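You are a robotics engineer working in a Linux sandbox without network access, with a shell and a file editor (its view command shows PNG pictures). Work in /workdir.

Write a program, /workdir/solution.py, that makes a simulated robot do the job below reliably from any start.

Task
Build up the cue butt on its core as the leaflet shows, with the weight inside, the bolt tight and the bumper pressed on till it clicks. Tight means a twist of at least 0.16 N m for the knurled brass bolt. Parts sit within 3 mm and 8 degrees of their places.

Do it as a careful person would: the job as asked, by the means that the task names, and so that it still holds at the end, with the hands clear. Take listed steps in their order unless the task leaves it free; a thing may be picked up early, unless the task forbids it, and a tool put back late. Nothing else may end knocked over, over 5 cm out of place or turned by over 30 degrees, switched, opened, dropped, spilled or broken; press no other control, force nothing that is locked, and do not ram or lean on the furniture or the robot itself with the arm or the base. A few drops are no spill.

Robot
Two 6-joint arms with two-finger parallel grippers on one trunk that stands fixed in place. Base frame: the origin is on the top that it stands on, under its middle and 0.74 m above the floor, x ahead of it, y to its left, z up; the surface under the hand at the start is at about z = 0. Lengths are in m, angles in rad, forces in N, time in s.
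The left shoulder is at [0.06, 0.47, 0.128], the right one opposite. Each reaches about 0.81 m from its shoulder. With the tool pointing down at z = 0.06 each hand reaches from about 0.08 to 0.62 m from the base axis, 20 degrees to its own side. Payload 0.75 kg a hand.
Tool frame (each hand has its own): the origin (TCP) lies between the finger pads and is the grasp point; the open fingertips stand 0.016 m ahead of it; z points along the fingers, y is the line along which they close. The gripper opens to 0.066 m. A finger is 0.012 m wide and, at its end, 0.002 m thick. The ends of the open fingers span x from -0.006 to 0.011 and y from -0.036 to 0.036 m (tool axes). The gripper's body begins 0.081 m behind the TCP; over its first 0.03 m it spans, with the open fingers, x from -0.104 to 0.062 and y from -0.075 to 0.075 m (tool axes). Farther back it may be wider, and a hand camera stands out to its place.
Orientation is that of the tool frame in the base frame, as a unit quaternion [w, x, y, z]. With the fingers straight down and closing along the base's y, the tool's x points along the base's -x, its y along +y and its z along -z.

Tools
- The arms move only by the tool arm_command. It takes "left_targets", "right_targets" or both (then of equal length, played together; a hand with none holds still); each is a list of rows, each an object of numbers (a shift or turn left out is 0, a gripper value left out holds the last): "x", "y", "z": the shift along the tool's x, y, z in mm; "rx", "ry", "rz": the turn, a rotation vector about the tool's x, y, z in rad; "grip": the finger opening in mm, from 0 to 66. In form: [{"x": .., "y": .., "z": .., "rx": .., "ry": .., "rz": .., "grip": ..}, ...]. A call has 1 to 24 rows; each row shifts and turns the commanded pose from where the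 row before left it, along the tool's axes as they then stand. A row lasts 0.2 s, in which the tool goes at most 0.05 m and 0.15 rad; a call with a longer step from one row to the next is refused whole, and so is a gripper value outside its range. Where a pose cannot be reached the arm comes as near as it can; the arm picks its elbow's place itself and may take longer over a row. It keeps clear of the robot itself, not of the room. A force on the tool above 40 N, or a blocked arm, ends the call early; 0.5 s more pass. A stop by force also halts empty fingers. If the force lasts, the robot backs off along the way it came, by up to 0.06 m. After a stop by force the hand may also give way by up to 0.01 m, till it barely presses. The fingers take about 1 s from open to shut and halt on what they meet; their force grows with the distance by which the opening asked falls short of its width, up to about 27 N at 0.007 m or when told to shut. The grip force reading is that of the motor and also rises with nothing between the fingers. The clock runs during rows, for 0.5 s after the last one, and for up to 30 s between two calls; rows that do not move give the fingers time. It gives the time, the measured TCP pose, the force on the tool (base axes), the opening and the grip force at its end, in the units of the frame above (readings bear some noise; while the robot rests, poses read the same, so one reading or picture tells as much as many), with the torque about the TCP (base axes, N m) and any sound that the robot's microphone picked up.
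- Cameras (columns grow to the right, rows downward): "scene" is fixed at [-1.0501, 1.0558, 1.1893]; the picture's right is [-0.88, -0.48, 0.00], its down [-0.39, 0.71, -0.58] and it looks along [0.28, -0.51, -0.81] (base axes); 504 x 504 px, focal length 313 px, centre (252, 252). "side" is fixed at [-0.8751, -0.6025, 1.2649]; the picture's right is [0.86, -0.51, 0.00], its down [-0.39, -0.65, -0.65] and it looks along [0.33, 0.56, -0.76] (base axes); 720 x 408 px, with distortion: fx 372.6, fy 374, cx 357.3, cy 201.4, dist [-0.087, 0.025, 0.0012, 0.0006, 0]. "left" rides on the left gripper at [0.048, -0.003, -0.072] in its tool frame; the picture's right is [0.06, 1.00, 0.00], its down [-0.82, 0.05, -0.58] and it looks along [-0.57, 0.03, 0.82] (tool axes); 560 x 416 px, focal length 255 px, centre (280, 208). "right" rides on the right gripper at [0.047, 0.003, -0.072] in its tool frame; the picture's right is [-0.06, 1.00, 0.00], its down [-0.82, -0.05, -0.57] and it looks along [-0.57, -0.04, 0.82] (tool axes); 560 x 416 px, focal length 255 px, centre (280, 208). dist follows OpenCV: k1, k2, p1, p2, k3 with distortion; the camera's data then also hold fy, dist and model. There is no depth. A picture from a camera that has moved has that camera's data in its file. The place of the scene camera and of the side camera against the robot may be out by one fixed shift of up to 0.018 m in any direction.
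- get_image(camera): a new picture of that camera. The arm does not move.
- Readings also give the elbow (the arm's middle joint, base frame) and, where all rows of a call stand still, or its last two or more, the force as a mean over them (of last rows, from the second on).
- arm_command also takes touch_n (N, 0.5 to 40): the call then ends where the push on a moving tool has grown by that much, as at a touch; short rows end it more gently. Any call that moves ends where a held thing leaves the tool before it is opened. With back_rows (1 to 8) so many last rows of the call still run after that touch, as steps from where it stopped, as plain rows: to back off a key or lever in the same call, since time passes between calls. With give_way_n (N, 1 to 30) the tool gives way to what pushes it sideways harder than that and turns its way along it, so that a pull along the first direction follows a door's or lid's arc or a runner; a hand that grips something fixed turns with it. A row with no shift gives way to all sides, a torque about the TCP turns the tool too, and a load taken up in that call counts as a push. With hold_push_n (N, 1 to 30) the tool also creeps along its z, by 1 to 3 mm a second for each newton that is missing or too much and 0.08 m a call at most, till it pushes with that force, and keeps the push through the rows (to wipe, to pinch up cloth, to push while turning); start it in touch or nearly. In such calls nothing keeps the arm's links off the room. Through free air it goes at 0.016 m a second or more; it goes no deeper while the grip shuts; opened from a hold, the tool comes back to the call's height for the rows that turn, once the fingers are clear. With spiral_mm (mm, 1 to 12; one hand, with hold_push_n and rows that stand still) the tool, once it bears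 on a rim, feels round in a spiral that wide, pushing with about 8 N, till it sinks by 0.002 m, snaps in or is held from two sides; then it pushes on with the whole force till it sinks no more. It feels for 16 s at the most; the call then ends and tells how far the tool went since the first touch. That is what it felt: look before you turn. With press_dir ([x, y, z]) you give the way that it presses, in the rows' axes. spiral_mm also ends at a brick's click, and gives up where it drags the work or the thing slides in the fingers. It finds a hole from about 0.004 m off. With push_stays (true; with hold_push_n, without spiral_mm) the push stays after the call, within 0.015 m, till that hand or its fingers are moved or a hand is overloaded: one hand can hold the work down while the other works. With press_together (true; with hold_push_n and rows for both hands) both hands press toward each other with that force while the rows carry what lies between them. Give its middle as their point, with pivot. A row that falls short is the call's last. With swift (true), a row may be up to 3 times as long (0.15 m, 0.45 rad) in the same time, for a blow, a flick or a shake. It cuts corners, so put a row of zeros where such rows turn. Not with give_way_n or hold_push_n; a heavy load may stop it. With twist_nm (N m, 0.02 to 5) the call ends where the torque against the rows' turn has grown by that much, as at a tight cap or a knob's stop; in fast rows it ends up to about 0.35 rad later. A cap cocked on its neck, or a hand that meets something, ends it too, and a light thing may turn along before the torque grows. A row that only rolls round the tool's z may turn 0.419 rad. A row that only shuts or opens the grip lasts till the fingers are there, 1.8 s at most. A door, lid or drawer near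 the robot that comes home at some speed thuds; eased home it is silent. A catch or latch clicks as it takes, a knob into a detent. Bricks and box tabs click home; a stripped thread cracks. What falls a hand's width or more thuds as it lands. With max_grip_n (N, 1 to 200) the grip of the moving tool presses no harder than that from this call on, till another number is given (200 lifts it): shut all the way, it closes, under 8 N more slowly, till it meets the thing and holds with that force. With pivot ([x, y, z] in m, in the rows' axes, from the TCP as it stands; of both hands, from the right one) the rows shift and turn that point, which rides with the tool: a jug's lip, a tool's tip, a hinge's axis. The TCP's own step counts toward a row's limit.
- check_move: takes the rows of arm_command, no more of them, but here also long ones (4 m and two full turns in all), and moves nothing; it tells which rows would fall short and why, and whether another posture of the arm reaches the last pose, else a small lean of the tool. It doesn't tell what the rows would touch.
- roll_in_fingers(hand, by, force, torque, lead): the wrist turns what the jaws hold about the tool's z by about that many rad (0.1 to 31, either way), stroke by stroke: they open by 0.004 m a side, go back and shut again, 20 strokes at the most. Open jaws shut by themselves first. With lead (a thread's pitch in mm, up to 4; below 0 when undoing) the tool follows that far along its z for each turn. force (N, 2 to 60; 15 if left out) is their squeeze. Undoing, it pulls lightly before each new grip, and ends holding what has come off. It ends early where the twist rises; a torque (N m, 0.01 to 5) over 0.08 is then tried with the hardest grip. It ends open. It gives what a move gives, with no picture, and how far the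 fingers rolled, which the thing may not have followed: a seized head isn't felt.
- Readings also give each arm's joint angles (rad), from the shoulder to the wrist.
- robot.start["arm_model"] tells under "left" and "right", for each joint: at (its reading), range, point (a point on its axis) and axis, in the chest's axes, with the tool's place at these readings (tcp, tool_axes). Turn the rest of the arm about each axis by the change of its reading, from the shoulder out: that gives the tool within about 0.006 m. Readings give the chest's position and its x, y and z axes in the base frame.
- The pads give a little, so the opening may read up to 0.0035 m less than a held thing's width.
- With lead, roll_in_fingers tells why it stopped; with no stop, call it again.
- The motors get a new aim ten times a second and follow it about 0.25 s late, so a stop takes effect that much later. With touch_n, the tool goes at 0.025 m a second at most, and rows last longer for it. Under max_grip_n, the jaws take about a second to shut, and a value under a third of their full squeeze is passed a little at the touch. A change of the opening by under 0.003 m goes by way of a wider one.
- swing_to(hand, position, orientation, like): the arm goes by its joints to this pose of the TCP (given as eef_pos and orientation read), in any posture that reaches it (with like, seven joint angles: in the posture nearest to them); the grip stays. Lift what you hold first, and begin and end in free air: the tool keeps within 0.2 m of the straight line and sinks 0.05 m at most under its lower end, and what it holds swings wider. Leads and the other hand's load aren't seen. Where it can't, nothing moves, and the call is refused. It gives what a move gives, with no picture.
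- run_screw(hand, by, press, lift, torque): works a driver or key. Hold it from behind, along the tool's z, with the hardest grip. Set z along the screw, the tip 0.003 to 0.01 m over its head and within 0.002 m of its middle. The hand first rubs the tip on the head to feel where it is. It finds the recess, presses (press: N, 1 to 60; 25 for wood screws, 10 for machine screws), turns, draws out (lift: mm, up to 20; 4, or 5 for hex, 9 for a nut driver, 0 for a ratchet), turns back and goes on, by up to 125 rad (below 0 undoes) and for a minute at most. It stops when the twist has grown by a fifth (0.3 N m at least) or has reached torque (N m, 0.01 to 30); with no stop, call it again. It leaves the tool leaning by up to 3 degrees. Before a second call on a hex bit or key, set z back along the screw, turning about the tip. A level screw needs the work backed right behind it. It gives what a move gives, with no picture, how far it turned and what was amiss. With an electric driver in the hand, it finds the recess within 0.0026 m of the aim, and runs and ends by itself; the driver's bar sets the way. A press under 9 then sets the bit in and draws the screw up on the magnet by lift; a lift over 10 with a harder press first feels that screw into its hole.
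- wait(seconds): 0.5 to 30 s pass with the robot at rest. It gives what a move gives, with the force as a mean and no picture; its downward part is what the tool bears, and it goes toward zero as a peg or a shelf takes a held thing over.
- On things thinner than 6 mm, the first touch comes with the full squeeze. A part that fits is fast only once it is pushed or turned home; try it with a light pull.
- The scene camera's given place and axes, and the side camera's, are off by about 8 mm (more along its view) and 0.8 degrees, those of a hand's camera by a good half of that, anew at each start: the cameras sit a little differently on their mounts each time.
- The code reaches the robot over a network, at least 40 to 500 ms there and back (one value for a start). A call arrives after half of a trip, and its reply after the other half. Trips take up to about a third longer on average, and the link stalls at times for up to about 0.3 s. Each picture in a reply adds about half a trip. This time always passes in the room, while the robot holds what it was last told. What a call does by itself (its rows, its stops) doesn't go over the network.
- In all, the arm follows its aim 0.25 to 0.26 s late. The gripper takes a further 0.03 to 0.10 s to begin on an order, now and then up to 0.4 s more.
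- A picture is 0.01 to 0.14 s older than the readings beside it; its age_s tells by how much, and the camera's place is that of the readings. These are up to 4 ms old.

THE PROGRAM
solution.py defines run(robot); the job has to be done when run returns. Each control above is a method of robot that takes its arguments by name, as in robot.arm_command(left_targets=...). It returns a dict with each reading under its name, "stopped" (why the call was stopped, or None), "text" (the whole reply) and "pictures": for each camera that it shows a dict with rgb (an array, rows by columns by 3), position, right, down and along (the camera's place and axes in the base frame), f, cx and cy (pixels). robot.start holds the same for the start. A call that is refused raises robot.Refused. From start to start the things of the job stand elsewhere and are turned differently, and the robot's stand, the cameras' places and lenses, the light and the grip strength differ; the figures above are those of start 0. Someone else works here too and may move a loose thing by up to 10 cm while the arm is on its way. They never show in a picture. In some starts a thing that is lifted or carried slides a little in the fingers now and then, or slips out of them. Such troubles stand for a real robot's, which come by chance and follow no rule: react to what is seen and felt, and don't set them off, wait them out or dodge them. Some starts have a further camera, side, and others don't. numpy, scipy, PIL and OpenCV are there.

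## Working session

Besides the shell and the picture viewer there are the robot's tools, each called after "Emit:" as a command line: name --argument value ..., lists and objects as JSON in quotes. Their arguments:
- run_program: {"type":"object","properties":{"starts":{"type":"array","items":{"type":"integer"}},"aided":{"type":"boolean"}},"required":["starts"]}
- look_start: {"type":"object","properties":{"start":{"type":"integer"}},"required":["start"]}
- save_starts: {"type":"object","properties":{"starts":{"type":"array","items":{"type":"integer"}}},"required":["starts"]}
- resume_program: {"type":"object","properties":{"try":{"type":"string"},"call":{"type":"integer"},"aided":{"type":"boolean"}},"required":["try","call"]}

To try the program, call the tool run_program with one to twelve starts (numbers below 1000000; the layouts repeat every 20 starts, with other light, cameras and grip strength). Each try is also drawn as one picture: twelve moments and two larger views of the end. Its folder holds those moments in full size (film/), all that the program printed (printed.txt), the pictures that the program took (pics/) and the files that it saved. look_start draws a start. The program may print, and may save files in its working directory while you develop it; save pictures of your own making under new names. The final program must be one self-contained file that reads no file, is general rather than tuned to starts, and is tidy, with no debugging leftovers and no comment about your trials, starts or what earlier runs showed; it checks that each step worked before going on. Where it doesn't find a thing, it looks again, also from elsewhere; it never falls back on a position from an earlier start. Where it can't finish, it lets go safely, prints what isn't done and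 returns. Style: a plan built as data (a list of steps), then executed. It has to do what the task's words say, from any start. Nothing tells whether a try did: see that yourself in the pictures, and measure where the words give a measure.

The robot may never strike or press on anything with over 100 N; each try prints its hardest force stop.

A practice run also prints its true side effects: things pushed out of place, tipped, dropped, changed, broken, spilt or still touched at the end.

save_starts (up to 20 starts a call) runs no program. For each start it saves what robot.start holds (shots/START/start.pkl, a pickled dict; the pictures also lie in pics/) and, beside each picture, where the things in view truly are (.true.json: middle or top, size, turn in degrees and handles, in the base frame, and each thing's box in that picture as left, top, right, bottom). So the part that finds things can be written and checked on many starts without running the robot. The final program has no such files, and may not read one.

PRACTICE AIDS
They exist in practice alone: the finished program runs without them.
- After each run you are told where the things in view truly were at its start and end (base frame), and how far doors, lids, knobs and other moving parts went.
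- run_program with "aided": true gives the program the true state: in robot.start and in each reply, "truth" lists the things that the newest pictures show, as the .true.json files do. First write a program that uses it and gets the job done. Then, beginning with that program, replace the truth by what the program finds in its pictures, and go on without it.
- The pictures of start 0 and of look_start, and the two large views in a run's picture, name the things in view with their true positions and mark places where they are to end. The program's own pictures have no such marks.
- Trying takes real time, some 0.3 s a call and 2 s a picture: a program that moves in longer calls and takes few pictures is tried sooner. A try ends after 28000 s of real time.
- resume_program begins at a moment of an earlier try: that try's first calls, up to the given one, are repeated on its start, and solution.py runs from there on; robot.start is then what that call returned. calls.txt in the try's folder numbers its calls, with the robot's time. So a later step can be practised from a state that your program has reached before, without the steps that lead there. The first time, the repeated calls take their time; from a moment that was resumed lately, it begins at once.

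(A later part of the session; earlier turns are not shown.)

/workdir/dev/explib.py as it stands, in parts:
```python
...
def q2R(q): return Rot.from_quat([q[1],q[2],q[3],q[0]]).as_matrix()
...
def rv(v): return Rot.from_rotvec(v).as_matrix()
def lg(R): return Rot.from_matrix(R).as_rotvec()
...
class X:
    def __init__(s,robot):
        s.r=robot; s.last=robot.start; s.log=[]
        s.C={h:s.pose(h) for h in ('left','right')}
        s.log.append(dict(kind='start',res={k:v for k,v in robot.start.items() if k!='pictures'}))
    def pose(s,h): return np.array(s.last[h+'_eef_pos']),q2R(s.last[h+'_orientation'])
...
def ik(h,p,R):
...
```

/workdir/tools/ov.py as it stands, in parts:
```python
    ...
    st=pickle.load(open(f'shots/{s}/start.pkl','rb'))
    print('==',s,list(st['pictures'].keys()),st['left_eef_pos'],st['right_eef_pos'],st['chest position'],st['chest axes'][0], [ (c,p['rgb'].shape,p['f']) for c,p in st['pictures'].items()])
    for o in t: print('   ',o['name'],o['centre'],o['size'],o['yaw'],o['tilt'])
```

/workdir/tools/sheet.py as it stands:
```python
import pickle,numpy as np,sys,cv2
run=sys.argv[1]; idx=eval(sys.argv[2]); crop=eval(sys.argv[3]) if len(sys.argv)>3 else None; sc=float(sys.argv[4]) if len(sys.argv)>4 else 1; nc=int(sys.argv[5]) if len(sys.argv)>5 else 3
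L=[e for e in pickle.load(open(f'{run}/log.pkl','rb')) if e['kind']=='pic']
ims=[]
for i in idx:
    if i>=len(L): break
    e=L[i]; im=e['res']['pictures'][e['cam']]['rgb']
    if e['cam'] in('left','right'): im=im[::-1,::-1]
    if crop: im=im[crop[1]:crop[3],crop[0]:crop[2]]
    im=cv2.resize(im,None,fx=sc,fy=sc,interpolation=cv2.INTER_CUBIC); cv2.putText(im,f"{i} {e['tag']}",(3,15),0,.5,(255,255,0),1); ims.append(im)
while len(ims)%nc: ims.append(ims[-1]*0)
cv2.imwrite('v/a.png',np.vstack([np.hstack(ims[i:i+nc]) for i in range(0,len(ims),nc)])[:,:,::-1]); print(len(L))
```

Emit:
run_program --starts '[2]' --aided true

```text
start 2: the program ran to its end; ended at 122 s after 93 calls; force stops 0; side effects: none; picture: runs/005_start2/film.png
truly, at the start (base frame, m): butt core holder middle [0.303, 0.04, 0.092], turned -90.0 degrees; black ring middle [0.268, 0.155, 0.02], turned -90.0 degrees; checked ring middle [0.268, 0.218, 0.021], turned -90.0 degrees; black ring middle [0.333, 0.155, 0.02], turned -90.0 degrees; brown burl sleeve middle [0.338, 0.379, 0.025], turned -156.0 degrees; black ring middle [0.268, -0.075, 0.02], turned -90.0 degrees; checked ring middle [0.268, -0.138, 0.021], turned -90.0 degrees; black ring middle [0.333, -0.075, 0.02], turned -90.0 degrees; red ring middle [0.333, 0.218, 0.02], turned -90.0 degrees; white butt cap middle [0.407, 0.011, 0.019], turned -1.0 degrees; steel balance weight middle [0.421, 0.235, 0.02], turned 113.0 degrees; knurled brass bolt middle [0.391, -0.241, 0.013], turned -85.0 degrees; rubber bumper middle [0.161, 0.07, 0.009], turned 70.0 degrees; blue ring middle [0.288, 0.281, 0.02], turned -90.0 degrees; cue butt board middle [0.318, 0.04, 0.013], turned -90.0 degrees; cue butt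 leaflet middle [0.604, 0.026, 0.133], turned -84.0 degrees
truly, at the end (base frame, m): butt core holder middle [0.303, 0.04, 0.092], turned -90.0 degrees; black ring middle [0.268, 0.155, 0.02], turned -90.0 degrees; checked ring middle [0.268, 0.218, 0.021], turned -90.0 degrees; black ring middle [0.333, 0.155, 0.02], turned -90.0 degrees; brown burl sleeve middle [0.338, 0.379, 0.025], turned -156.0 degrees; black ring middle [0.268, -0.075, 0.02], turned -90.0 degrees; checked ring middle [0.268, -0.138, 0.021], turned -90.0 degrees; black ring middle [0.333, -0.075, 0.02], turned -90.0 degrees; red ring middle [0.333, 0.218, 0.02], turned -90.0 degrees; white butt cap middle [0.407, 0.011, 0.019], turned -1.0 degrees; steel balance weight middle [0.421, 0.235, 0.02], turned 113.0 degrees; knurled brass bolt middle [0.391, -0.241, 0.013], turned -85.0 degrees; rubber bumper middle [0.161, 0.07, 0.009], turned 70.0 degrees; blue ring middle [0.288, 0.281, 0.02], turned -90.0 degrees; cue butt board middle [0.318, 0.04, 0.013], turned -90.0 degrees; cue butt leaflet middle [0.604, 0.026, 0.133], turned -84.0 degrees
not ok bolt [ 0.60974703 -0.1354586   2.56044011 -3.05781814  0.08365714  3.06490068]
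not ok bolt [ 0.60899977 -0.02227586  2.51779368 -3.09950294  0.1540392   3.10627101]
not ok cap None
not ok cap None
not ok core None
not ok core None
not ok core None
not ok core None
not ok core None
not ok core None
STOP stopped in row 13 (right hand): the arm was blocked (upper arm on something outside); the commanded pose is now the measured one
```

```bash
cd /workdir; python3 tools/sheet.py runs/005_start2 "range(0,10)" "(130,90,430,416)" 1.25 5; cp v/a.png v/b.png;  python3 tools/sheet.py runs/005_start2 "range(10,24)" "(180,130,380,330)" 1.8 5
```

```text
32
32
```

View /workdir/v/b.png

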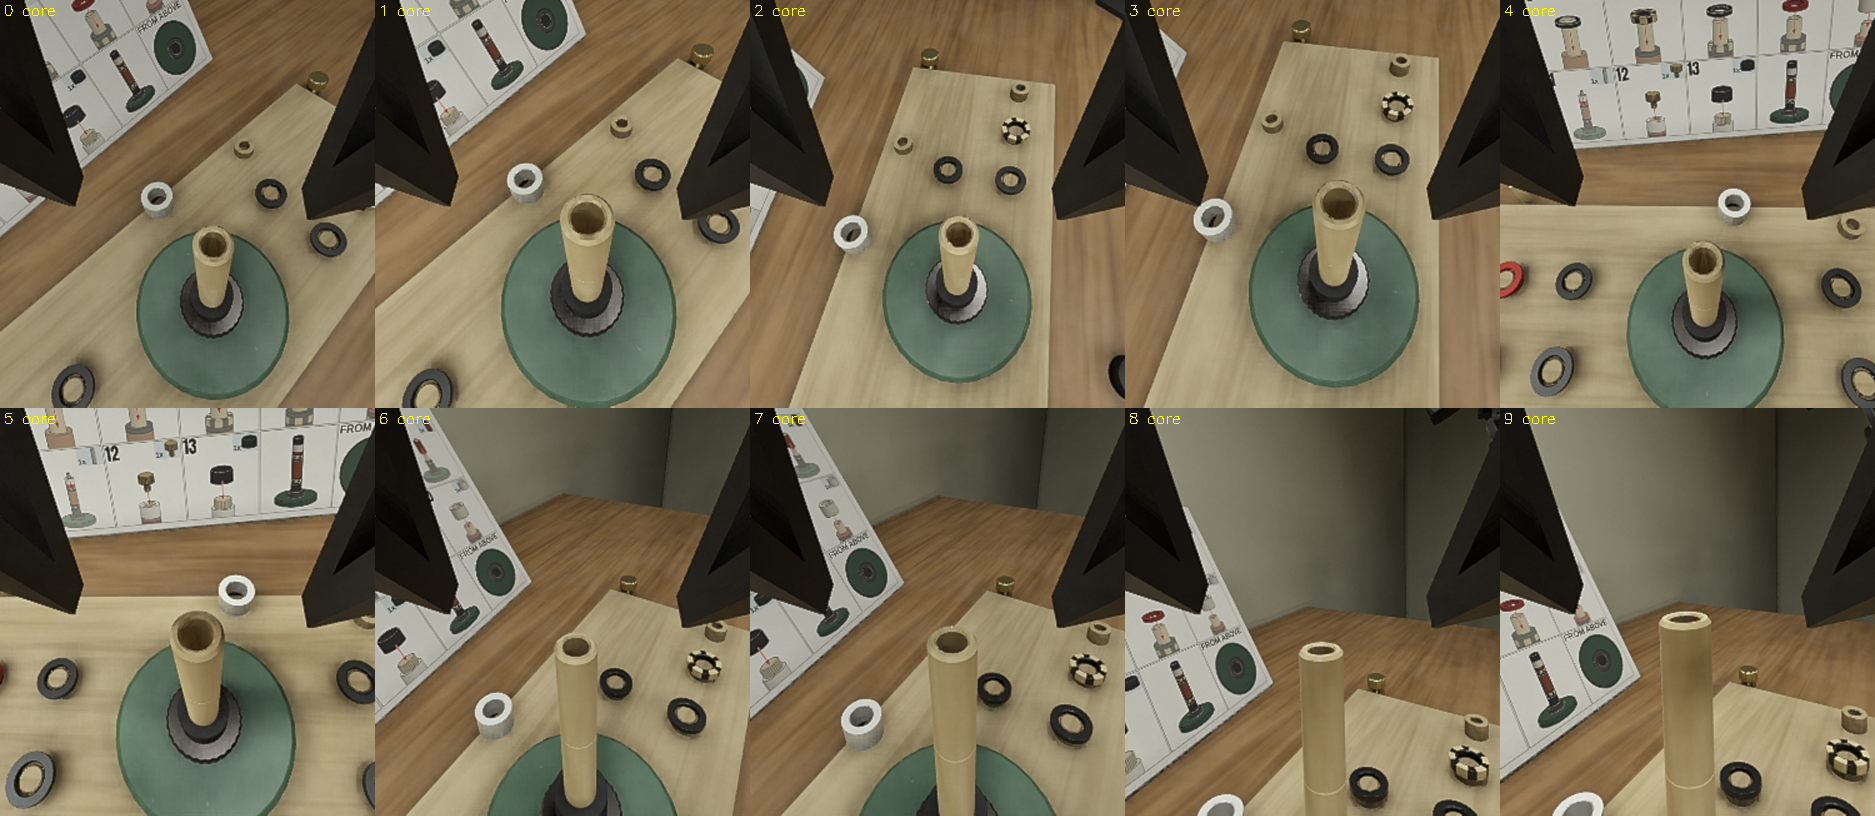

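View /workdir/v/a.png

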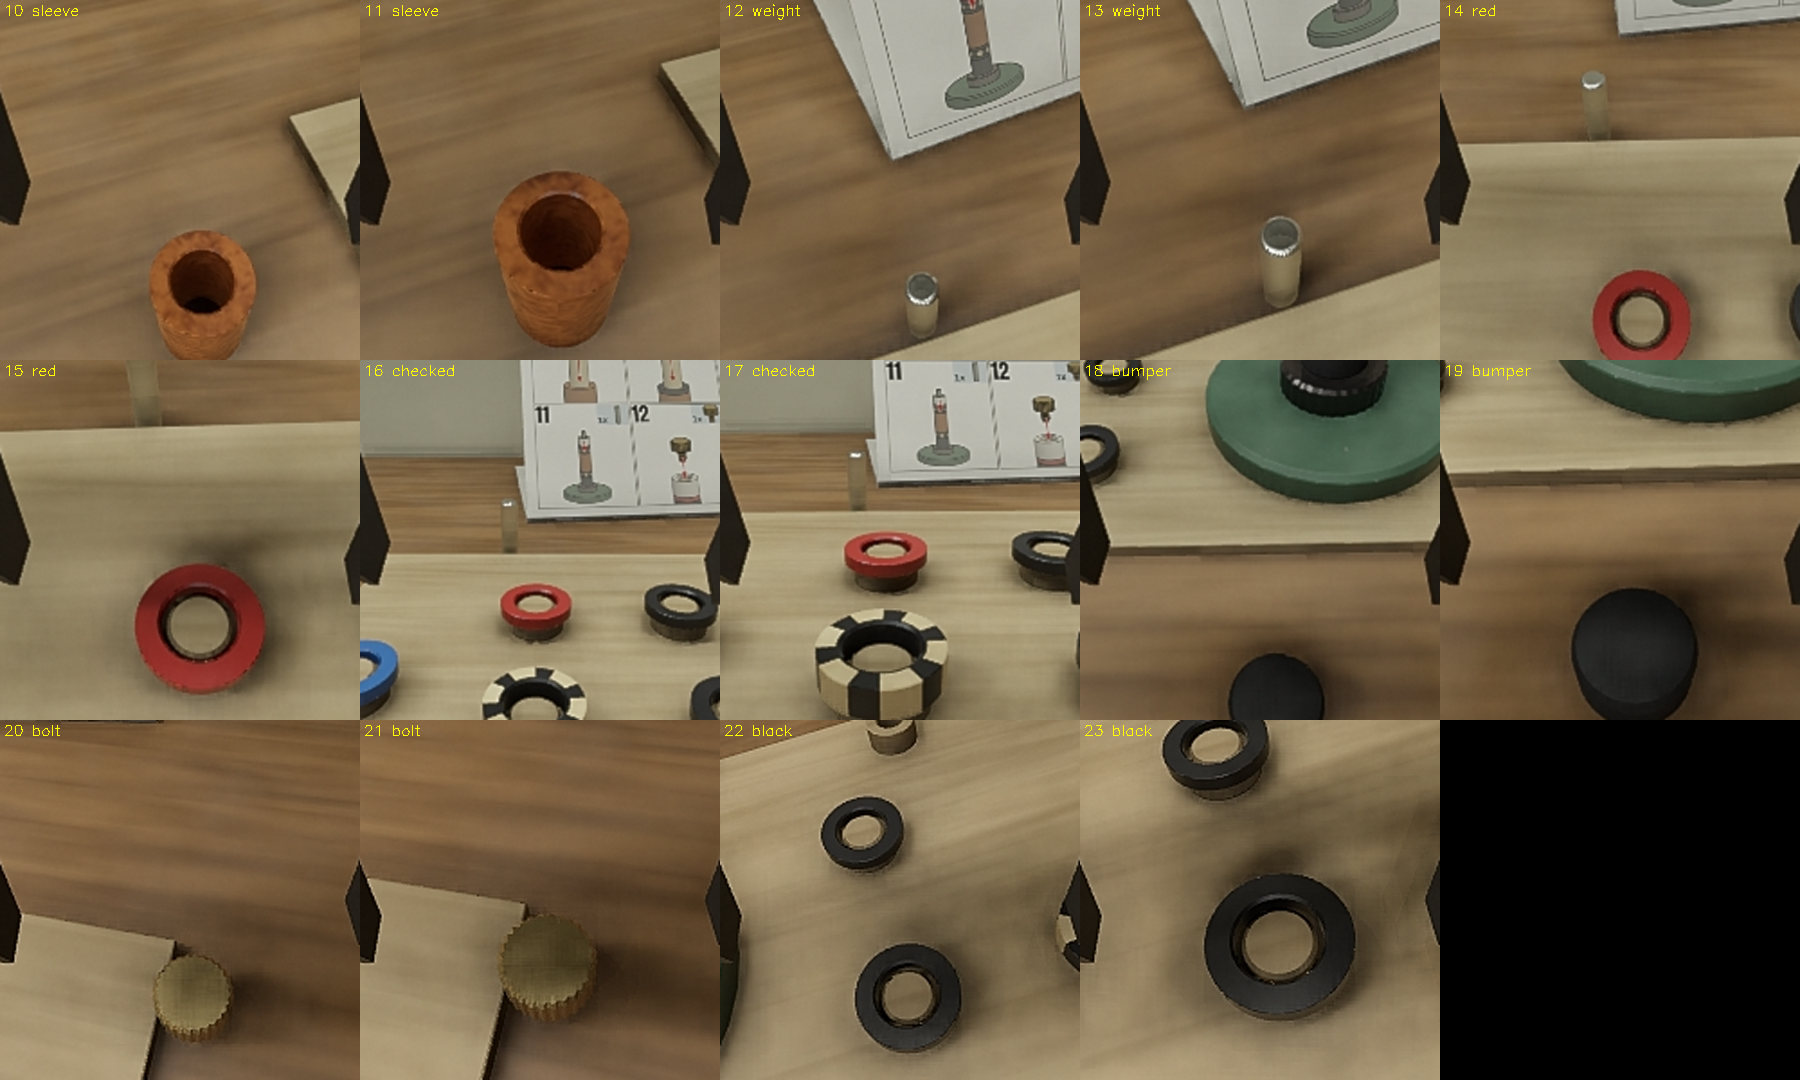

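View /workdir/runs/005_start2/film.png

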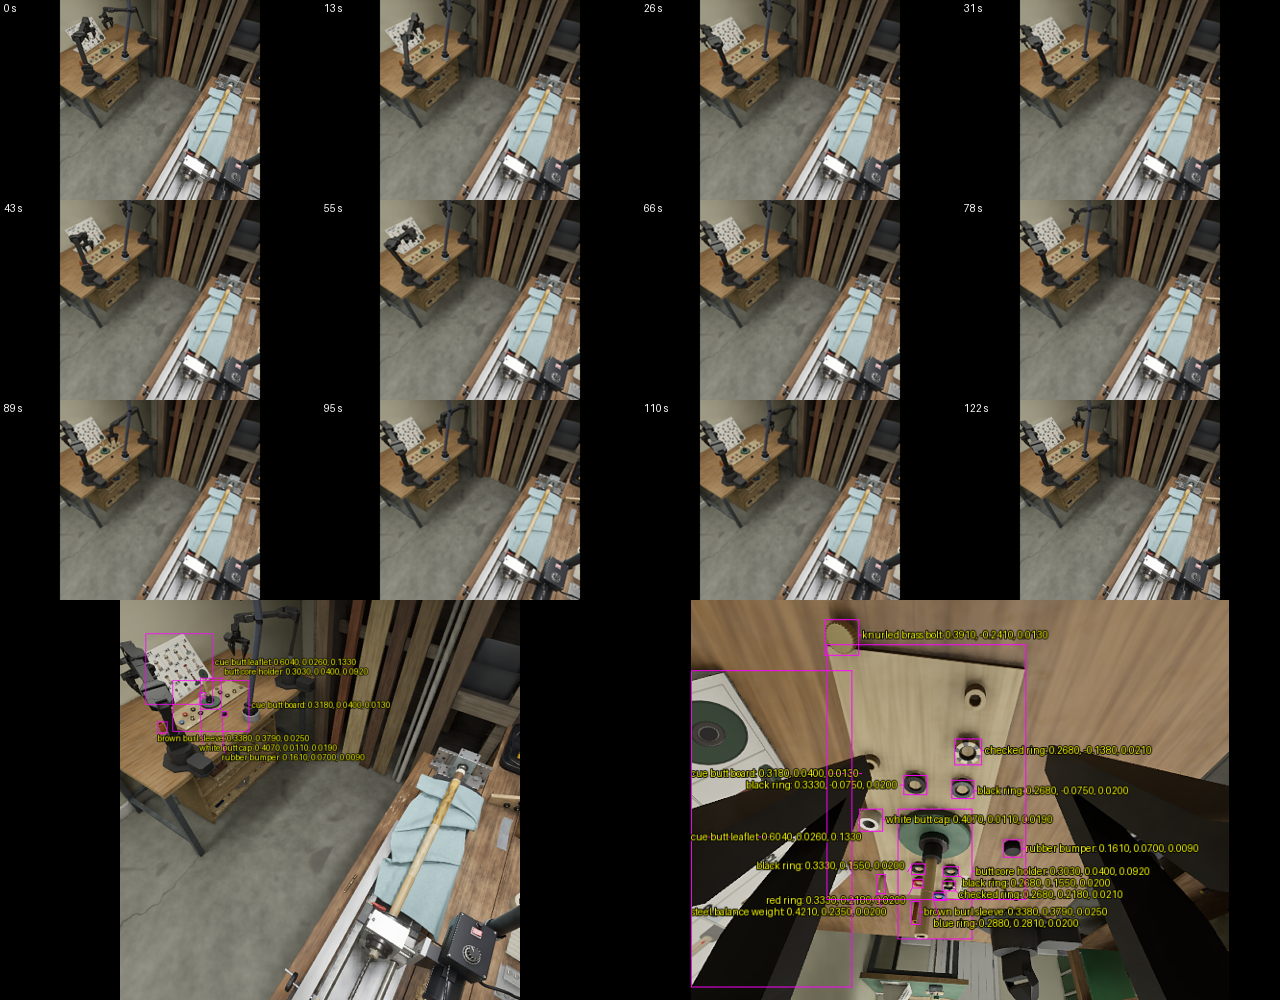

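```bash
cd /workdir; cat > tools/a2.py <<'E'
import pickle,numpy as np,sys,cv2
np.set_printoptions(precision=3,suppress=True,linewidth=200)
sys.path.insert(0,'dev'); from explib import *
L=pickle.load(open('runs/005_start2/log.pkl','rb'))
G=[e for e in L if e['kind']=='go' and e['hand']=='right']
for e in G[-10:]:
    r=e['res']; print(r['time_s'],e['C']['right'][0],r['right_eef_pos'],r['right_joint angles'],r['right_elbow'],r['stopped'], ik('right',r['right_eef_pos'],q2R(r['right_orientation'])))
E
python3 tools/a2.py; python3 - <<'E'
import cv2,numpy as np
a=cv2.imread('/workdir/shots/17/pics/000_scene.png'); b=cv2.imread('/workdir/shots/10/pics/000_scene.png'); c=cv2.imread('/workdir/shots/2/pics/000_side.png')
a=cv2.resize(a,None,fx=1.6,fy=1.6,interpolation=cv2.INTER_CUBIC); b=cv2.resize(b,None,fx=1.6,fy=1.6,interpolation=cv2.INTER_CUBIC)
g=lambda i:(255*(i/255.)**.6).astype(np.uint8)
cv2.imwrite('/workdir/v/a.png',g(np.hstack([a,b])))
E
```

```text
90.9 [ 0.268 -0.075  0.055] [0.269, -0.0695, 0.0402] [1.098, 0.353, 0.0, 1.751, -0.021, 0.869, 1.285] [0.1317, -0.3303, 0.3873] None [ 1.098  0.35   1.751 -0.023  0.871  1.288]
93.0 [ 0.268 -0.075  0.24 ] [0.2532, -0.0993, 0.2086] [1.1, 0.103, 0.0, 1.513, -0.021, 1.382, 1.285] [0.0995, -0.3891, 0.4183] None [ 1.101  0.103  1.514 -0.022  1.385  1.286]
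95.0 [ 0.15 -0.15  0.25] [0.1239, -0.1501, 0.2086] [1.419, -0.201, 0.0, 1.868, -0.075, 1.332, 1.611] [0.0626, -0.4758, 0.4353] None [ 1.418 -0.203  1.867 -0.075  1.333  1.612]
98.9 [ 0.15 -0.15  0.25] [0.1239, -0.1509, 0.2078] [1.421, -0.202, 0.0, 1.869, -0.08, 1.332, 0.044] [0.0626, -0.4758, 0.4353] None [ 1.422 -0.205  1.872 -0.082  1.331  0.045]
102.8 [ 0.3  -0.15  0.25] [0.2673, -0.1789, 0.2187] [0.949, -0.112, 0.0, 1.738, 0.005, 1.353, 1.119] [0.0759, -0.4498, 0.4342] None [ 0.949 -0.114  1.741  0.006  1.353  1.119]
106.7 [ 0.3  -0.15  0.25] [0.268, -0.1788, 0.2187] [0.948, -0.11, 0.0, 1.738, 0.005, 1.351, -0.449] [0.0759, -0.4498, 0.4342] None [ 0.948 -0.114  1.741  0.006  1.35  -0.448]
109.9 [ 0.15 -0.3   0.25] [0.1379, -0.2711, 0.1899] [1.237, -0.586, 0.0, 2.236, -0.044, 1.337, 1.089] [0.0202, -0.5818, 0.4103] stopped in row 13 (right hand): the arm was blocked (upper arm on something outside); the commanded pose is now the measured one [ 1.237 -0.587  2.237 -0.043  1.338  1.089]
113.8 [ 0.15 -0.3   0.25] [0.1384, -0.2699, 0.191] [1.239, -0.585, 0.0, 2.232, -0.045, 1.337, -0.483] [0.0202, -0.5818, 0.4103] None [ 1.239 -0.585  2.232 -0.045  1.338 -0.483]
117.7 [ 0.3  -0.3   0.25] [0.2835, -0.2464, 0.2081] [0.759, -0.241, 0.0, 1.906, 0.044, 1.321, 0.581] [0.0495, -0.4813, 0.4338] None [ 0.76  -0.243  1.908  0.041  1.319  0.582]
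121.6 [ 0.3  -0.3   0.25] [0.2843, -0.2465, 0.2085] [0.757, -0.239, 0.0, 1.902, 0.042, 1.323, -0.977] [0.0527, -0.4789, 0.4334] None [ 0.757 -0.24   1.903  0.044  1.324 -0.978]
```

View /workdir/v/a.png

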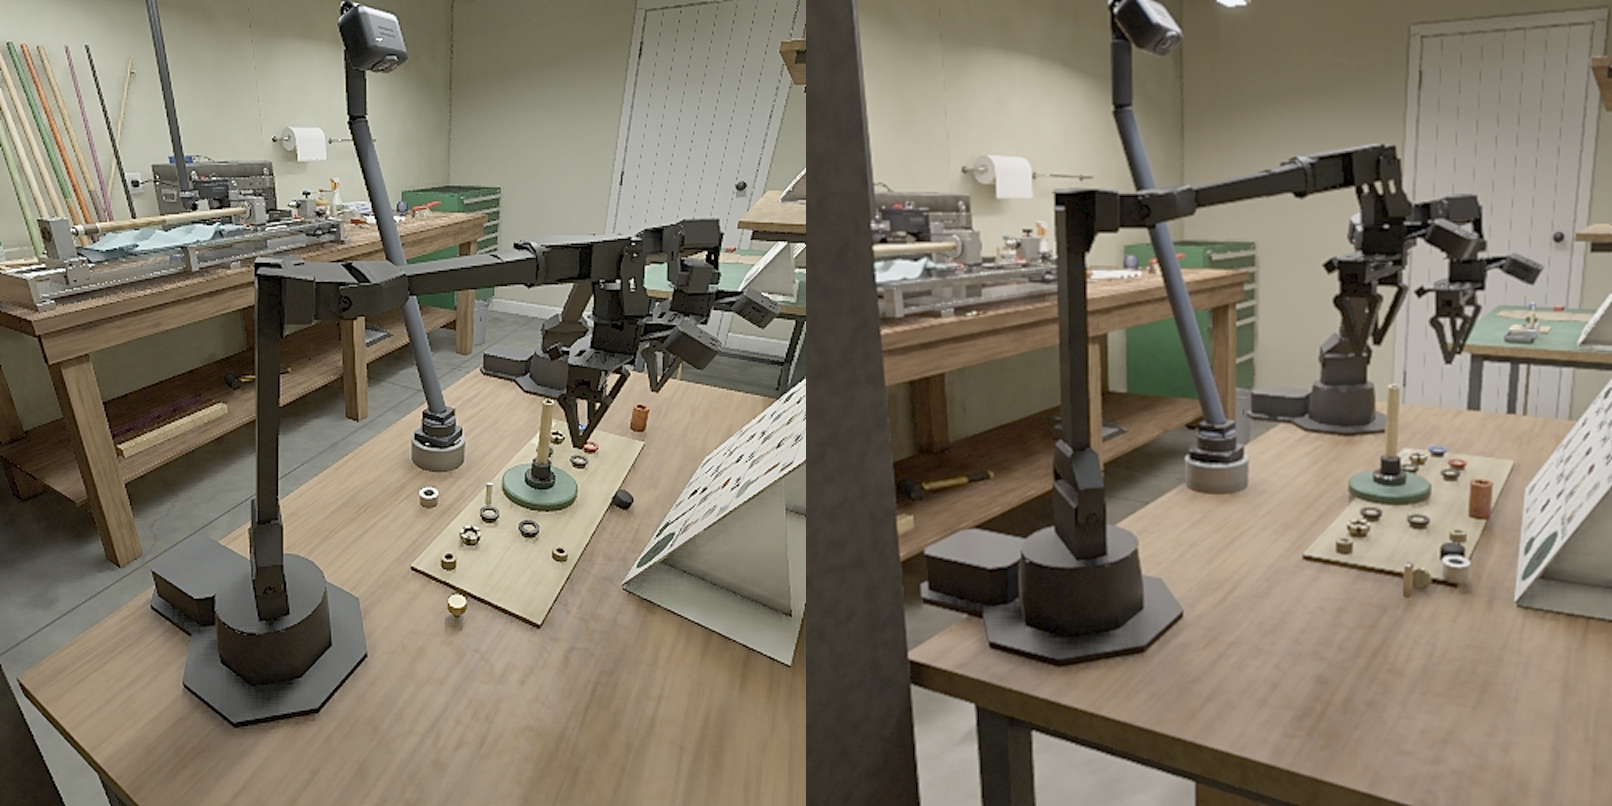

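```bash
cd /workdir; cat > tools/cal.py <<'E'
import pickle,numpy as np,sys,cv2
from scipy.optimize import least_squares
np.set_printoptions(precision=2,suppress=True,linewidth=200)
sys.path.insert(0,'/workdir/dev'); from explib import *
class V:
    def __init__(s,p):
        s.rgb=p['rgb']; s.img=cv2.GaussianBlur(p['rgb'].astype(np.float32),(0,0),.6)
        U,_,W=np.linalg.svd(np.column_stack([p['right'],p['down'],p['along']])); s.R=U@W; s.t=np.array(p['position']); s.f=p['f']; s.c=np.array([p['cx'],p['cy']])-.5
        s.R0,s.t0=s.R.copy(),s.t.copy()
        d=cv2.morphologyEx((s.img.max(2)<62).astype(np.uint8),cv2.MORPH_OPEN,np.ones((9,9)))
        n,l=cv2.connectedComponents(d); ids=set(l[-1])|set(l[200:,0])|set(l[200:,-1]); ids.discard(0)
        s.mask=cv2.dilate(np.isin(l,list(ids)).astype(np.uint8),np.ones((13,13)))
    def pr(s,P,R=None,t=None):
        q=(P-(s.t if t is None else t))@(s.R if R is None else R); return q[...,:2]/np.maximum(q[...,2:],1e-3)*s.f+s.c
def circ(c,r,n=48):
    a=np.arange(n)*2*np.pi/n; u=np.stack([np.cos(a),np.sin(a),0*a],1); return c+r*u,np.stack([-u[:,1],u[:,0],0*a],1),u
def edges(v,P,T,reach):
    p=v.pr(P); t=v.pr(P+T*1e-4)-p; t/=np.linalg.norm(t,axis=1)[:,None]+1e-12; n=np.stack([t[:,1],-t[:,0]],1)
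    s=np.arange(-reach-1,reach+1.01,.5)
    acc=0
    for k in(-1,0,1):
        q=(p[:,None]+s[None,:,None]*n[:,None]+k*t[:,None]).astype(np.float32)
        acc=acc+cv2.remap(v.img,q[...,0],q[...,1],cv2.INTER_LINEAR,borderMode=cv2.BORDER_REPLICATE)/3
    g=np.linalg.norm(acc[:,2:]-acc[:,:-2],axis=2); s=s[1:-1]
    pk=(g[:,1:-1]>=g[:,:-2])&(g[:,1:-1]>g[:,2:]); sc=np.where(pk,np.sqrt(g[:,1:-1])*np.exp(-.5*(s[1:-1]/reach)**2),0); i=sc.argmax(1)+1; r=np.arange(len(P))
    a,b,c=g[r,i-1],g[r,i],g[r,i+1]; off=s[i]+.25*(a-c)/np.minimum(a-2*b+c,-1e-6)
    H,W=v.mask.shape; pi=np.round(p).astype(int); ins=(pi[:,0]>3)&(pi[:,0]<W-4)&(pi[:,1]>3)&(pi[:,1]<H-4)
    ok_=ins&(b>8)&(sc.max(1)>0); ok_[ins]&=v.mask[pi[ins,1],pi[ins,0]]==0
    return p+off[:,None]*n,n,ok_
def board_model(truth,eye):
    P=[];T=[]
    b=[o for o in truth if 'board' in o['name']][0]; Rb=rv([0,0,np.radians(b['yaw']+90)]); c=np.array(b['centre'])*[1,1,0]
    for (x,y,h) in RINGS:
        cc=c+Rb@[x,y,0]
        for z in (0.017+h,):
            p,t,u=circ(cc+[0,0,z],.015,24); far=np.einsum('ij,ij->i',u,eye-p)<0
            p[~far,2]=0.017; P.append(p);T.append(t)
    cs=np.array([[-.095,-.27],[.095,-.27],[.095,.27],[-.095,.27]])
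    for i in range(4):
        a,d=cs[i],cs[(i+1)%4]-cs[i]; k=np.linspace(.03,.97,40)[:,None]
        p=c+np.c_[a+k*d,np.full(40,.009)]@Rb.T; t=np.tile(Rb@np.r_[d/np.linalg.norm(d),0],(40,1)); P.append(p);T.append(t)
    return np.vstack(P),np.vstack(T)
RINGS=[(-.05,.115,.005),(-.05,-.115,.005),(.015,.115,.005),(.015,-.115,.005),(-.05,.178,.008),(-.05,-.178,.008),(.015,.178,.005),(-.03,.241,.005)]
def fitcam(v,truth):
    P,T=board_model(truth,v.t)
    # coarse: image rotation search
    gx=cv2.Sobel(v.img,cv2.CV_32F,1,0);gy=cv2.Sobel(v.img,cv2.CV_32F,0,1); G=np.sqrt(np.sqrt((gx**2+gy**2).sum(2)))*(v.mask==0); G=cv2.GaussianBlur(G,(0,0),1.5); G-=cv2.GaussianBlur(G,(0,0),6)
    best=(-1e9,)
    for a in np.arange(-.12,.121,.012):
      for b in np.arange(-.12,.121,.012):
        for c in np.arange(-.09,.091,.03):
            R=v.R0@rv([a,b,c]); p=v.pr(P,R).astype(np.float32); s=cv2.remap(G,p[:,:1],p[:,1:],cv2.INTER_LINEAR).sum()
            if s>best[0]: best=(s,R)
    v.R=best[1]
    for reach in(8,6,5,4,3,2,2,1.5):
        P,T=board_model(truth,v.t); e,n,o=edges(v,P,T,reach)
        f=lambda x:np.r_[np.einsum('ij,ij->i',v.pr(P[o],rv(x[:3])@v.R,v.t+x[3:])-e[o],n[o]),(v.t+x[3:]-v.t0)/.05]
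        r=least_squares(f,np.zeros(6),loss='cauchy',f_scale=reach/5); v.R=rv(r.x[:3])@v.R; v.t=v.t+r.x[3:]
    return o.sum(),np.median(abs(r.fun)),P
if __name__=='__main__':
    out=[];ims=[]
    for run in sys.argv[1:]:
      L=pickle.load(open(f'{run}/log.pkl','rb')); truth=L[0]['res']['truth']
      for i,e in enumerate([e for e in L if e['kind']=='pic']):
        if e['tag'] not in (None,'core','board','red','checked','black'): continue
        v=V(e['res']['pictures'][e['cam']]); n,m,P=fitcam(v,truth); h=e['cam']
        tcp=np.array(e['last'][h+'_eef_pos']); dR=v.R@v.R0.T; Rt=q2R(e['last'][h+'_orientation'])
        print(i,h,e['tag'],n,round(m,2),'rot',np.degrees(lg(dR)),'rot_tool',np.degrees(Rt.T@lg(dR)),'dcam',(v.t-v.t0)*1e3,'dtcp',(v.t+dR@(tcp-v.t0)-tcp)*1e3,np.array(e['last'][h+'_joint angles'])[[0,1,3,4,5,6]])
        out.append(dict(run=run,i=i,h=h,tag=e['tag'],n=n,m=m,v=v,last=e['last']))
    pickle.dump([{**o,'v':o['v'].__dict__} for o in out],open('v/cal.pkl','wb'))
E
python3 tools/cal.py runs/004_start2 runs/005_start2
```

```text
0 left None 204 0.15 rot [ 2.58 -2.65 -2.03] rot_tool [-2.57 -2.63  2.06] dcam [ 5.8   3.39 -5.34] dtcp [ 9.12  4.76 -2.92] [ 1.18 -0.4   1.89 -0.    1.64  1.18]
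1 left None 225 0.16 rot [ 2.56 -2.6  -2.06] rot_tool [-2.55 -2.61  2.06] dcam [ 4.21  3.08 -5.6 ] dtcp [ 7.51  4.43 -3.2 ] [ 1.17 -0.04  1.55 -0.    1.64  1.17]
2 left None 251 0.16 rot [ 2.16 -2.77 -1.35] rot_tool [-2.16 -2.77  1.34] dcam [ 1.92  2.29 -6.45] dtcp [ 5.37  3.74 -3.91] [ 1.28  0.54  0.7  -0.01  1.9   1.28]
3 left None 200 0.27 rot [ 3.17 -2.08 -1.85] rot_tool [-3.17 -2.11  1.82] dcam [ 2.55  0.66 -4.76] dtcp [ 5.25  2.95 -2.72] [ 0.93  0.16  1.31 -0.    1.69  0.94]
4 left None 306 0.09 rot [ 2.24 -2.58 -2.02] rot_tool [-3.4  -0.22  2.05] dcam [ 7.5   1.57 -3.38] dtcp [ 9.56  3.03 -2.95] [ 1.18 -0.4   1.9  -0.    1.64  0.39]
5 left None 292 0.11 rot [ 2.32 -2.55 -2.03] rot_tool [-3.44 -0.12  2.03] dcam [ 5.39  0.92 -3.61] dtcp [ 7.42  2.49 -3.26] [ 1.17 -0.04  1.55 -0.    1.63  0.37]
6 left None 206 0.11 rot [ 1.92 -2.72 -1.3 ] rot_tool [-3.29 -0.52  1.3 ] dcam [ 2.43  0.14 -5.1 ] dtcp [ 5.07  1.68 -4.42] [ 1.28  0.55  0.69 -0.01  1.91  0.47]
7 left None 156 0.14 rot [ 2.82 -2.43 -1.9 ] rot_tool [-3.73  0.31  1.87] dcam [ 1.6  -0.91 -2.93] dtcp [ 3.63  1.4  -2.89] [ 0.93  0.15  1.31 -0.    1.68  0.13]
8 left None 236 0.1 rot [ 2.12 -2.01 -2.21] rot_tool [-3.54  0.1   0.94] dcam [ 4.34  1.59 -3.64] dtcp [ 6.94  4.09 -3.43] [ 1.09 -0.16  1.72  0.11  1.95  0.31]
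9 left None 277 0.13 rot [ 2.06 -2.05 -1.95] rot_tool [-3.43  0.04  0.7 ] dcam [ 2.6   0.54 -4.01] dtcp [ 5.31  3.03 -3.76] [1.09 0.21 1.27 0.12 2.04 0.33]
10 left None 304 0.11 rot [ 2.05 -2.06 -1.53] rot_tool [-3.27  0.02  0.3 ] dcam [ 1.66  0.3  -4.18] dtcp [ 4.45  2.87 -3.91] [1.17 0.53 0.79 0.17 2.19 0.44]
11 left None 207 0.2 rot [ 2.55 -1.16 -1.88] rot_tool [-3.14  1.02  0.71] dcam [ 2.97 -0.36 -1.6 ] dtcp [ 4.41  2.93 -1.67] [0.8  0.23 1.26 0.01 2.05 0.01]
12 left None 48 0.07 rot [ 2.7  -2.53 -1.79] rot_tool [-1.78 -2.53  2.71] dcam [2.31 2.33 2.78] dtcp [4.38 2.16 6.12] [ 1.13  0.06  1.42 -0.36  1.48  1.13]
13 left None 2 0.0 rot [44.34  7.93  9.47] rot_tool [-45.26   7.38   3.91] dcam [0. 0. 0.] dtcp [-11.7   48.43  14.22] [ 0.73  0.14  1.46 -0.2   1.32  0.77]
14 left None 0 0.0 rot [-5.11  6.52 -3.44] rot_tool [5.89 6.53 1.75] dcam [0. 0. 0.] dtcp [-6.52 -8.79 -6.99] [ 0.92  0.52  0.87 -0.23  1.56  0.9 ]
15 left None 115 0.11 rot [ 2.86 -2.7  -1.95] rot_tool [-3.93  0.14  1.95] dcam [ 0.31 -1.31 -3.14] dtcp [ 2.61  0.98 -2.95] [ 0.97  0.27  1.23 -0.    1.65  0.18]
16 left None 110 0.12 rot [ 2.81 -2.64 -2.13] rot_tool [-3.85  0.14  2.13] dcam [ 1.26 -0.45 -3.46] dtcp [ 3.39  1.69 -3.3 ] [ 0.98  0.26  1.3  -0.    1.58  0.18]
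17 left None 102 0.09 rot [ 2.63 -2.86 -2.2 ] rot_tool [-3.89 -0.13  2.18] dcam [ 0.23  0.08 -3.59] dtcp [ 2.59  1.96 -3.21] [ 0.98  0.26  1.3  -0.    1.58  0.18]
18 left None 106 0.13 rot [ 2.6  -2.76 -2.18] rot_tool [-3.79 -0.08  2.17] dcam [ 0.82  0.21 -3.39] dtcp [ 3.06  2.05 -3.05] [ 0.98  0.26  1.3  -0.    1.58  0.18]
19 left None 114 0.2 rot [ 2.64 -2.67 -2.17] rot_tool [-3.76  0.01  2.17] dcam [ 1.08  0.23 -3.37] dtcp [ 3.23  2.12 -3.09] [ 0.98  0.26  1.3  -0.    1.58  0.18]
20 right None 185 0.34 rot [2.45 5.21 0.76] rot_tool [-5.14 -0.34  2.68] dcam [19.04  2.77  5.03] dtcp [15.27  4.49  5.4 ] [ 0.68 -0.34  1.96  0.34  1.   -0.62]
0 left core 123 0.09 rot [ 2.58 -2.39 -1.32] rot_tool [-3.52  0.14  1.32] dcam [ 1.35 -1.26 -3.15] dtcp [ 3.59  1.08 -2.99] [1.05 0.55 0.72 0.   1.88 0.27]
1 left core 109 0.1 rot [ 2.62 -2.39 -1.69] rot_tool [-3.56  0.16  1.65] dcam [ 2.16 -0.63 -3.06] dtcp [ 4.26  1.55 -2.89] [1.05 0.53 0.87 0.   1.75 0.26]
2 left core 156 0.12 rot [ 2.42 -1.92 -1.33] rot_tool [-2.33  2.03  1.32] dcam [ 2.8  -2.43 -1.09] dtcp [ 4.17  0.32 -2.57] [ 1.05  0.55  0.7  -0.    1.89 -0.34]
3 left core 152 0.12 rot [ 2.47 -1.98 -1.75] rot_tool [-2.41  2.08  1.71] dcam [ 3.13 -1.74 -1.27] dtcp [ 4.29  1.03 -2.77] [ 1.05  0.53  0.87 -0.    1.75 -0.34]
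4 left core 260 0.31 rot [ 2.7  -2.44 -1.41] rot_tool [-2.7  -2.44  1.42] dcam [ 0.66  0.71 -5.83] dtcp [ 3.71  2.79 -3.58] [ 1.06  0.55  0.71 -0.    1.88  1.05]
5 left core 222 0.26 rot [ 2.77 -2.7  -1.77] rot_tool [-2.79 -2.71  1.73] dcam [ 0.2   1.27 -6.58] dtcp [ 3.62  3.14 -4.06] [ 1.06  0.53  0.88 -0.    1.75  1.05]
6 left core 128 0.09 rot [ 2.8  -2.78 -2.23] rot_tool [-2.36  0.85  3.78] dcam [ 5.85  0.09 -2.3 ] dtcp [ 5.42  0.4  -3.22] [ 1.08  0.05  1.58 -0.05  1.03  0.09]
7 left core 129 0.09 rot [ 2.82 -2.79 -2.3 ] rot_tool [-2.26  0.86  3.89] dcam [ 5.34 -0.22 -2.26] dtcp [ 4.75 -0.01 -3.25] [ 1.07  0.08  1.59 -0.05  0.96  0.09]
8 left core 112 0.1 rot [ 2.87 -3.17 -2.4 ] rot_tool [-0.78  0.69  4.8 ] dcam [ 4.94 -0.85 -2.41] dtcp [ 2.38 -2.44 -3.37] [ 1.09 -0.17  2.05 -0.2   0.39  0.24]
9 left core 110 0.09 rot [ 2.87 -3.16 -2.5 ] rot_tool [-0.69  0.72  4.84] dcam [ 4.07 -1.39 -2.38] dtcp [ 1.36 -3.04 -3.4 ] [ 1.09 -0.1   2.03 -0.22  0.33  0.26]
14 left red 91 0.37 rot [ 3.88 -1.78 -2.95] rot_tool [-3.86 -1.73  2.99] dcam [ 2.08  1.44 -4.66] dtcp [ 4.41  3.62 -2.91] [0.74 0.12 1.85 0.01 1.17 0.74]
15 left red 58 0.29 rot [ 4.11 -1.73 -3.28] rot_tool [-4.09 -1.68  3.32] dcam [ 2.01  2.13 -5.7 ] dtcp [ 4.31  4.35 -3.99] [0.74 0.18 1.92 0.01 1.03 0.74]
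16 left checked 157 0.18 rot [ 2.75 -2.89 -3.07] rot_tool [-0.47 -2.88  4.11] dcam [ 8.12  2.96 -0.77] dtcp [9.7  0.08 3.37] [ 1.37 -0.15  2.35 -0.76  0.95  1.84]
17 left checked 77 0.46 rot [ 5.37 -2.33 -3.32] rot_tool [-2.49 -2.28  5.82] dcam [5.9  0.06 3.78] dtcp [ 7.18 -1.89  7.22] [ 1.29 -0.04  2.38 -0.85  0.81  1.9 ]
22 right black 88 0.18 rot [ 0.47  3.86 -0.75] rot_tool [0.29 3.72 1.33] dcam [ 9.49 -5.01  0.42] dtcp [ 4.84 -5.11 -3.  ] [ 1.1   0.26  1.73 -0.02  0.98  1.28]
23 right black 43 0.26 rot [ 1.29  0.23 -4.47] rot_tool [-0.93 -0.25  4.56] dcam [-3.26  1.18 -2.36] dtcp [-3.67 -1.42 -2.61] [ 1.1   0.35  1.75 -0.02  0.87  1.28]
24 right board 178 0.21 rot [-0.22  4.68  0.68] rot_tool [ 1.03  4.62 -0.08] dcam [ 7.22 -9.63  3.03] dtcp [ 1.61 -9.3  -1.06] [ 1.42 -0.2   1.87 -0.07  1.33  1.61]
25 right board 255 0.09 rot [-0.69  3.98  0.35] rot_tool [-3.81  1.39  0.1 ] dcam [ 1.96 -2.81 -1.99] dtcp [-2.82 -3.48 -3.74] [ 1.42 -0.2   1.87 -0.08  1.33  0.04]
26 right board 152 0.07 rot [1.28 3.71 0.68] rot_tool [-0.65  3.92 -0.06] dcam [ 3.63 -4.81  0.14] dtcp [-0.83 -2.67 -3.13] [ 0.95 -0.11  1.74  0.01  1.35  1.12]
27 right board 285 0.2 rot [1.46 3.66 0.66] rot_tool [-3.91 -0.82 -0.02] dcam [ 1.01 -1.31 -2.49] dtcp [-3.65  0.46 -2.  ] [ 0.95 -0.11  1.74  0.01  1.35 -0.45]
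28 right board 100 0.18 rot [0.3  6.4  0.88] rot_tool [-1.33  6.33 -0.01] dcam [ 8.45 -7.18 14.11] dtcp [ 0.65 -6.06  8.63] [ 1.24 -0.59  2.24 -0.04  1.34  1.09]
29 right board 223 0.1 rot [0.34 3.98 0.52] rot_tool [-3.91 -0.98  0.05] dcam [-2.34 -1.23 -4.68] dtcp [-7.34 -0.85 -4.32] [ 1.24 -0.58  2.23 -0.04  1.34 -0.48]
30 right board 140 0.13 rot [2.05 3.56 0.56] rot_tool [-2.65  3.19  0.11] dcam [ 4.   -1.72  0.05] dtcp [-0.34  1.18 -2.53] [ 0.76 -0.24  1.91  0.04  1.32  0.58]
31 right board 312 0.14 rot [2.33 3.34 0.57] rot_tool [-2.97 -2.85  0.08] dcam [-0.75  0.22 -3.91] dtcp [-5.01  2.77 -1.47] [ 0.76 -0.24  1.9   0.04  1.32 -0.98]
```

```bash
cd /workdir; cat >> dev/explib.py <<'E'
def fk(h,q,full=False):
    sh=np.array([0.06,0.47 if h=='left' else -0.47,0.128]); off=np.arctan2(.06,.3)
    A=rv([0,0,q[0]]); el=sh+A@rv([0,q[1]+off,0])@[0,0,np.hypot(.3,.06)]; F=A@rv([0,q[1]+q[2],0]); w=el+F@[0,0,.3]
    G=F@rv([0,0,q[3]]); R=G@rv([0,q[4],0])@rv([0,0,q[5]]); p=w+R@[0,0,.2]
    if full: return p,R,[sh,sh,el,w,w,w],[A[:,2],A[:,1],A[:,1],F[:,2],G[:,1],R[:,2]]
    return p,R
E
cat > tools/cal2.py <<'E'
import pickle,numpy as np,sys
from scipy.optimize import least_squares
np.set_printoptions(precision=2,suppress=True,linewidth=200)
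sys.path.insert(0,'/workdir/dev'); from explib import *
D=[d for d in pickle.load(open('v/cal.pkl','rb')) if d['n']>100 and d['m']<.25]
def grav(h,q):
    p,R,pts,ax=fk(h,q,True); sh,el,w=pts[0],pts[2],pts[3]
    M=[(.8,sh+(el-sh)*.7,1),(.6,(el+w)/2,2),(.9,w+R@[-.01,0,.08],5)]
    return np.array([sum(np.dot(np.cross(c-pts[j],[0,0,-9.8*m]),ax[j]) for m,c,k in M if k>=j) for j in range(6)])
for h in('left','right'):
    S=[d for d in D if d['h']==h]
    for d in S:
        p=np.array(d['last'][h+'_eef_pos']); R=q2R(d['last'][h+'_orientation']); v=d['v']
        d['mR']=R.T@v['R0']; d['mt']=R.T@(v['t0']-p)
    mR=Rot.from_matrix([d['mR'] for d in S]).mean().as_matrix(); mt=np.mean([d['mt'] for d in S],0); print(h,len(S),mt*1e3,np.std([d['mt'] for d in S],0)*1e3)
    for d in S:
        v=d['v']; R=v['R0']@mR.T; d['q']=ik(h,v['t0']-R@mt,R); d['g']=grav(h,d['q'])
    for useg in(0,1):
        def res(x):
            out=[]
            for d in S:
                p,R=fk(h,d['q']+x[:6]+useg*x[12:18]*d['g']); t=p+R@(mt+x[6:9]); Rc=R@rv(x[9:12])@mR; v=d['v']
                # error at a point 0.25 m ahead, and rotation
                a=np.array([0,-.05,.22]); out.append(np.r_[(t+Rc@a-v['t']-v['R']@a)*1e3,np.degrees(lg(Rc@v['R'].T))*3])
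            return np.r_[np.ravel(out),x[6:9]/.005*.5,x[9:12]/.008*.5,x[12:]/.02*.5]
        r=least_squares(res,np.zeros(18),loss='soft_l1'); x=r.x; E=r.fun[:-12].reshape(-1,6)*[1,1,1,1/3,1/3,1/3]
        print('off',np.degrees(x[:6]),'mount',x[6:9]*1e3,np.degrees(x[9:12]),'k deg/Nm',np.degrees(x[12:]),'rms',E.std(0))
    for d,e in zip(S,E): print(d['run'][5:8],d['i'],e,d['g'])
E
python3 tools/cal2.py
```

```text
left 25 [ 46.71  -2.76 -70.48] [0.45 0.42 0.25]
off [-0.72  0.33 -0.16  2.95  1.01  1.51] mount [-2.79 -0.1   2.17] [-0.32 -0.28  0.  ] k deg/Nm [0. 0. 0. 0. 0. 0.] rms [0.66 0.7  0.84 0.09 0.28 0.1 ]
off [-0.76  0.9   0.3   3.01  1.16  1.49] mount [-2.38  0.23  2.21] [-0.23 -0.37 -0.  ] k deg/Nm [ 0.   -0.07 -0.19  0.19  0.24  0.  ] rms [0.66 0.66 0.51 0.15 0.27 0.09]
004 0 [-0.16  0.11  0.34  0.21  0.09  0.05] [ 0.    2.33  3.55 -0.08  0.04 -0.  ]
004 1 [0.08 0.14 0.16 0.13 0.05 0.04] [ 0.    4.51  3.55 -0.08  0.03  0.  ]
004 2 [-0.13  0.44  0.84  0.05  0.06  0.11] [ 0.    7.54  3.36 -0.08  0.02  0.  ]
004 4 [-0.85 -0.25  0.29  0.22 -0.02  0.02] [ 0.    2.35  3.6  -0.04  0.09  0.  ]
004 5 [-0.16 -0.32  0.18  0.04 -0.06 -0.01] [ 0.    4.55  3.6  -0.03  0.08  0.  ]
004 6 [-0.18  0.14  1.34 -0.04 -0.03  0.06] [ 0.    7.61  3.41 -0.04  0.07  0.  ]
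004 7 [ 0.64  1.28 -0.53 -0.09  0.43 -0.01] [ 0.    5.71  3.59 -0.01  0.08  0.  ]
004 8 [ 0.07 -0.59 -0.16  0.06  0.03 -0.1 ] [ 0.    3.6   3.35  0.05 -0.18  0.  ]
004 9 [ 0.08 -0.22 -0.23 -0.03 -0.01 -0.11] [ 0.    5.8   3.33  0.05 -0.18  0.  ]
004 10 [-0.16 -1.28 -0.5  -0.29 -0.16 -0.08] [ 0.    7.34  3.23  0.06 -0.17  0.  ]
004 11 [-0.24  0.37 -1.29 -0.07 -0.08 -0.08] [ 0.    5.89  3.32  0.   -0.19 -0.  ]
004 15 [ 1.14  1.18 -0.43 -0.22  0.54 -0.04] [ 0.    6.37  3.61 -0.02  0.09  0.  ]
004 16 [ 0.57  0.6  -0.05 -0.17  0.47 -0.05] [ 0.    6.35  3.61 -0.02  0.09  0.  ]
004 17 [ 0.86  0.82 -0.34  0.01  0.69  0.01] [ 0.    6.34  3.61 -0.02  0.08  0.  ]
004 18 [ 0.64  0.79 -0.45  0.05  0.59 -0.01] [ 0.    6.34  3.61 -0.02  0.08  0.  ]
004 19 [ 0.68  0.59 -0.31  0.    0.5  -0.02] [ 0.    6.35  3.61 -0.02  0.09  0.  ]
005 0 [ 0.19  0.82 -0.15 -0.21  0.11  0.01] [ 0.    7.61  3.45 -0.02  0.08  0.  ]
005 1 [-0.04  0.33  0.   -0.23  0.03 -0.04] [ 0.    7.67  3.55 -0.02  0.08  0.  ]
005 2 [-0.97  0.45 -0.49 -0.26 -0.22  0.02] [0.   7.64 3.44 0.03 0.08 0.  ]
005 3 [-0.71 -0.26 -0.1  -0.3  -0.25  0.01] [ 0.    7.66  3.55  0.03  0.07 -0.  ]
005 6 [-0.65 -0.5   0.44 -0.04 -0.18  0.16] [ 0.    5.41  3.93 -0.03  0.41  0.  ]
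005 7 [-0.58 -0.38  0.4  -0.05 -0.18  0.1 ] [ 0.    5.61  3.93 -0.03  0.42  0.  ]
005 8 [-0.69 -0.52  0.31  0.12 -0.09  0.24] [ 0.    4.09  3.97 -0.06  0.59  0.  ]
005 9 [-0.56 -0.29  0.19  0.09 -0.08  0.18] [ 0.    4.51  3.9  -0.05  0.58  0.  ]
005 16 [-1.94 -1.3   0.27  0.04 -0.04  0.13] [ 0.    3.26  2.94 -0.38 -0.12 -0.  ]
right 7 [ 47.91   2.68 -71.18] [0.34 0.46 0.28]
off [-2.31 -0.42  0.11  4.44  1.44 -3.22] mount [-3.64 -0.06  4.43] [ 0.11  0.12 -0.  ] k deg/Nm [0. 0. 0. 0. 0. 0.] rms [0.63 1.19 1.04 0.19 0.18 0.09]
off [-2.29 -0.37 -3.68  4.45  1.3  -3.22] mount [-3.52 -0.11  3.28] [ 0.12  0.16 -0.  ] k deg/Nm [-0.   -0.    1.07 -0.56 -0.63 -0.12] rms [0.64 1.24 0.87 0.18 0.19 0.08]
005 24 [-0.09  2.39 -2.17 -0.36 -0.45 -0.2 ] [0.   3.57 3.61 0.14 0.1  0.01]
005 25 [ 0.46  1.36  0.04 -0.02  0.05  0.06] [ 0.    3.65  3.7   0.06  0.19 -0.01]
005 26 [-0.21 -0.78  0.53  0.22  0.17  0.04] [0.   4.19 3.67 0.08 0.15 0.01]
005 27 [ 0.33 -0.43 -0.21 -0.03  0.01  0.01] [ 0.    4.23  3.72 -0.04  0.19 -0.01]
005 29 [-1.18  1.22  0.17 -0.17 -0.01  0.02] [ 0.    1.35  3.71 -0.01  0.19 -0.01]
005 30 [-1.36 -1.29  0.6   0.17 -0.15  0.02] [0.   3.41 3.7  0.02 0.18 0.01]
005 31 [-0.32 -0.23 -0.11 -0.04 -0.17 -0.03] [ 0.    3.4   3.67 -0.1   0.16 -0.01]
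```

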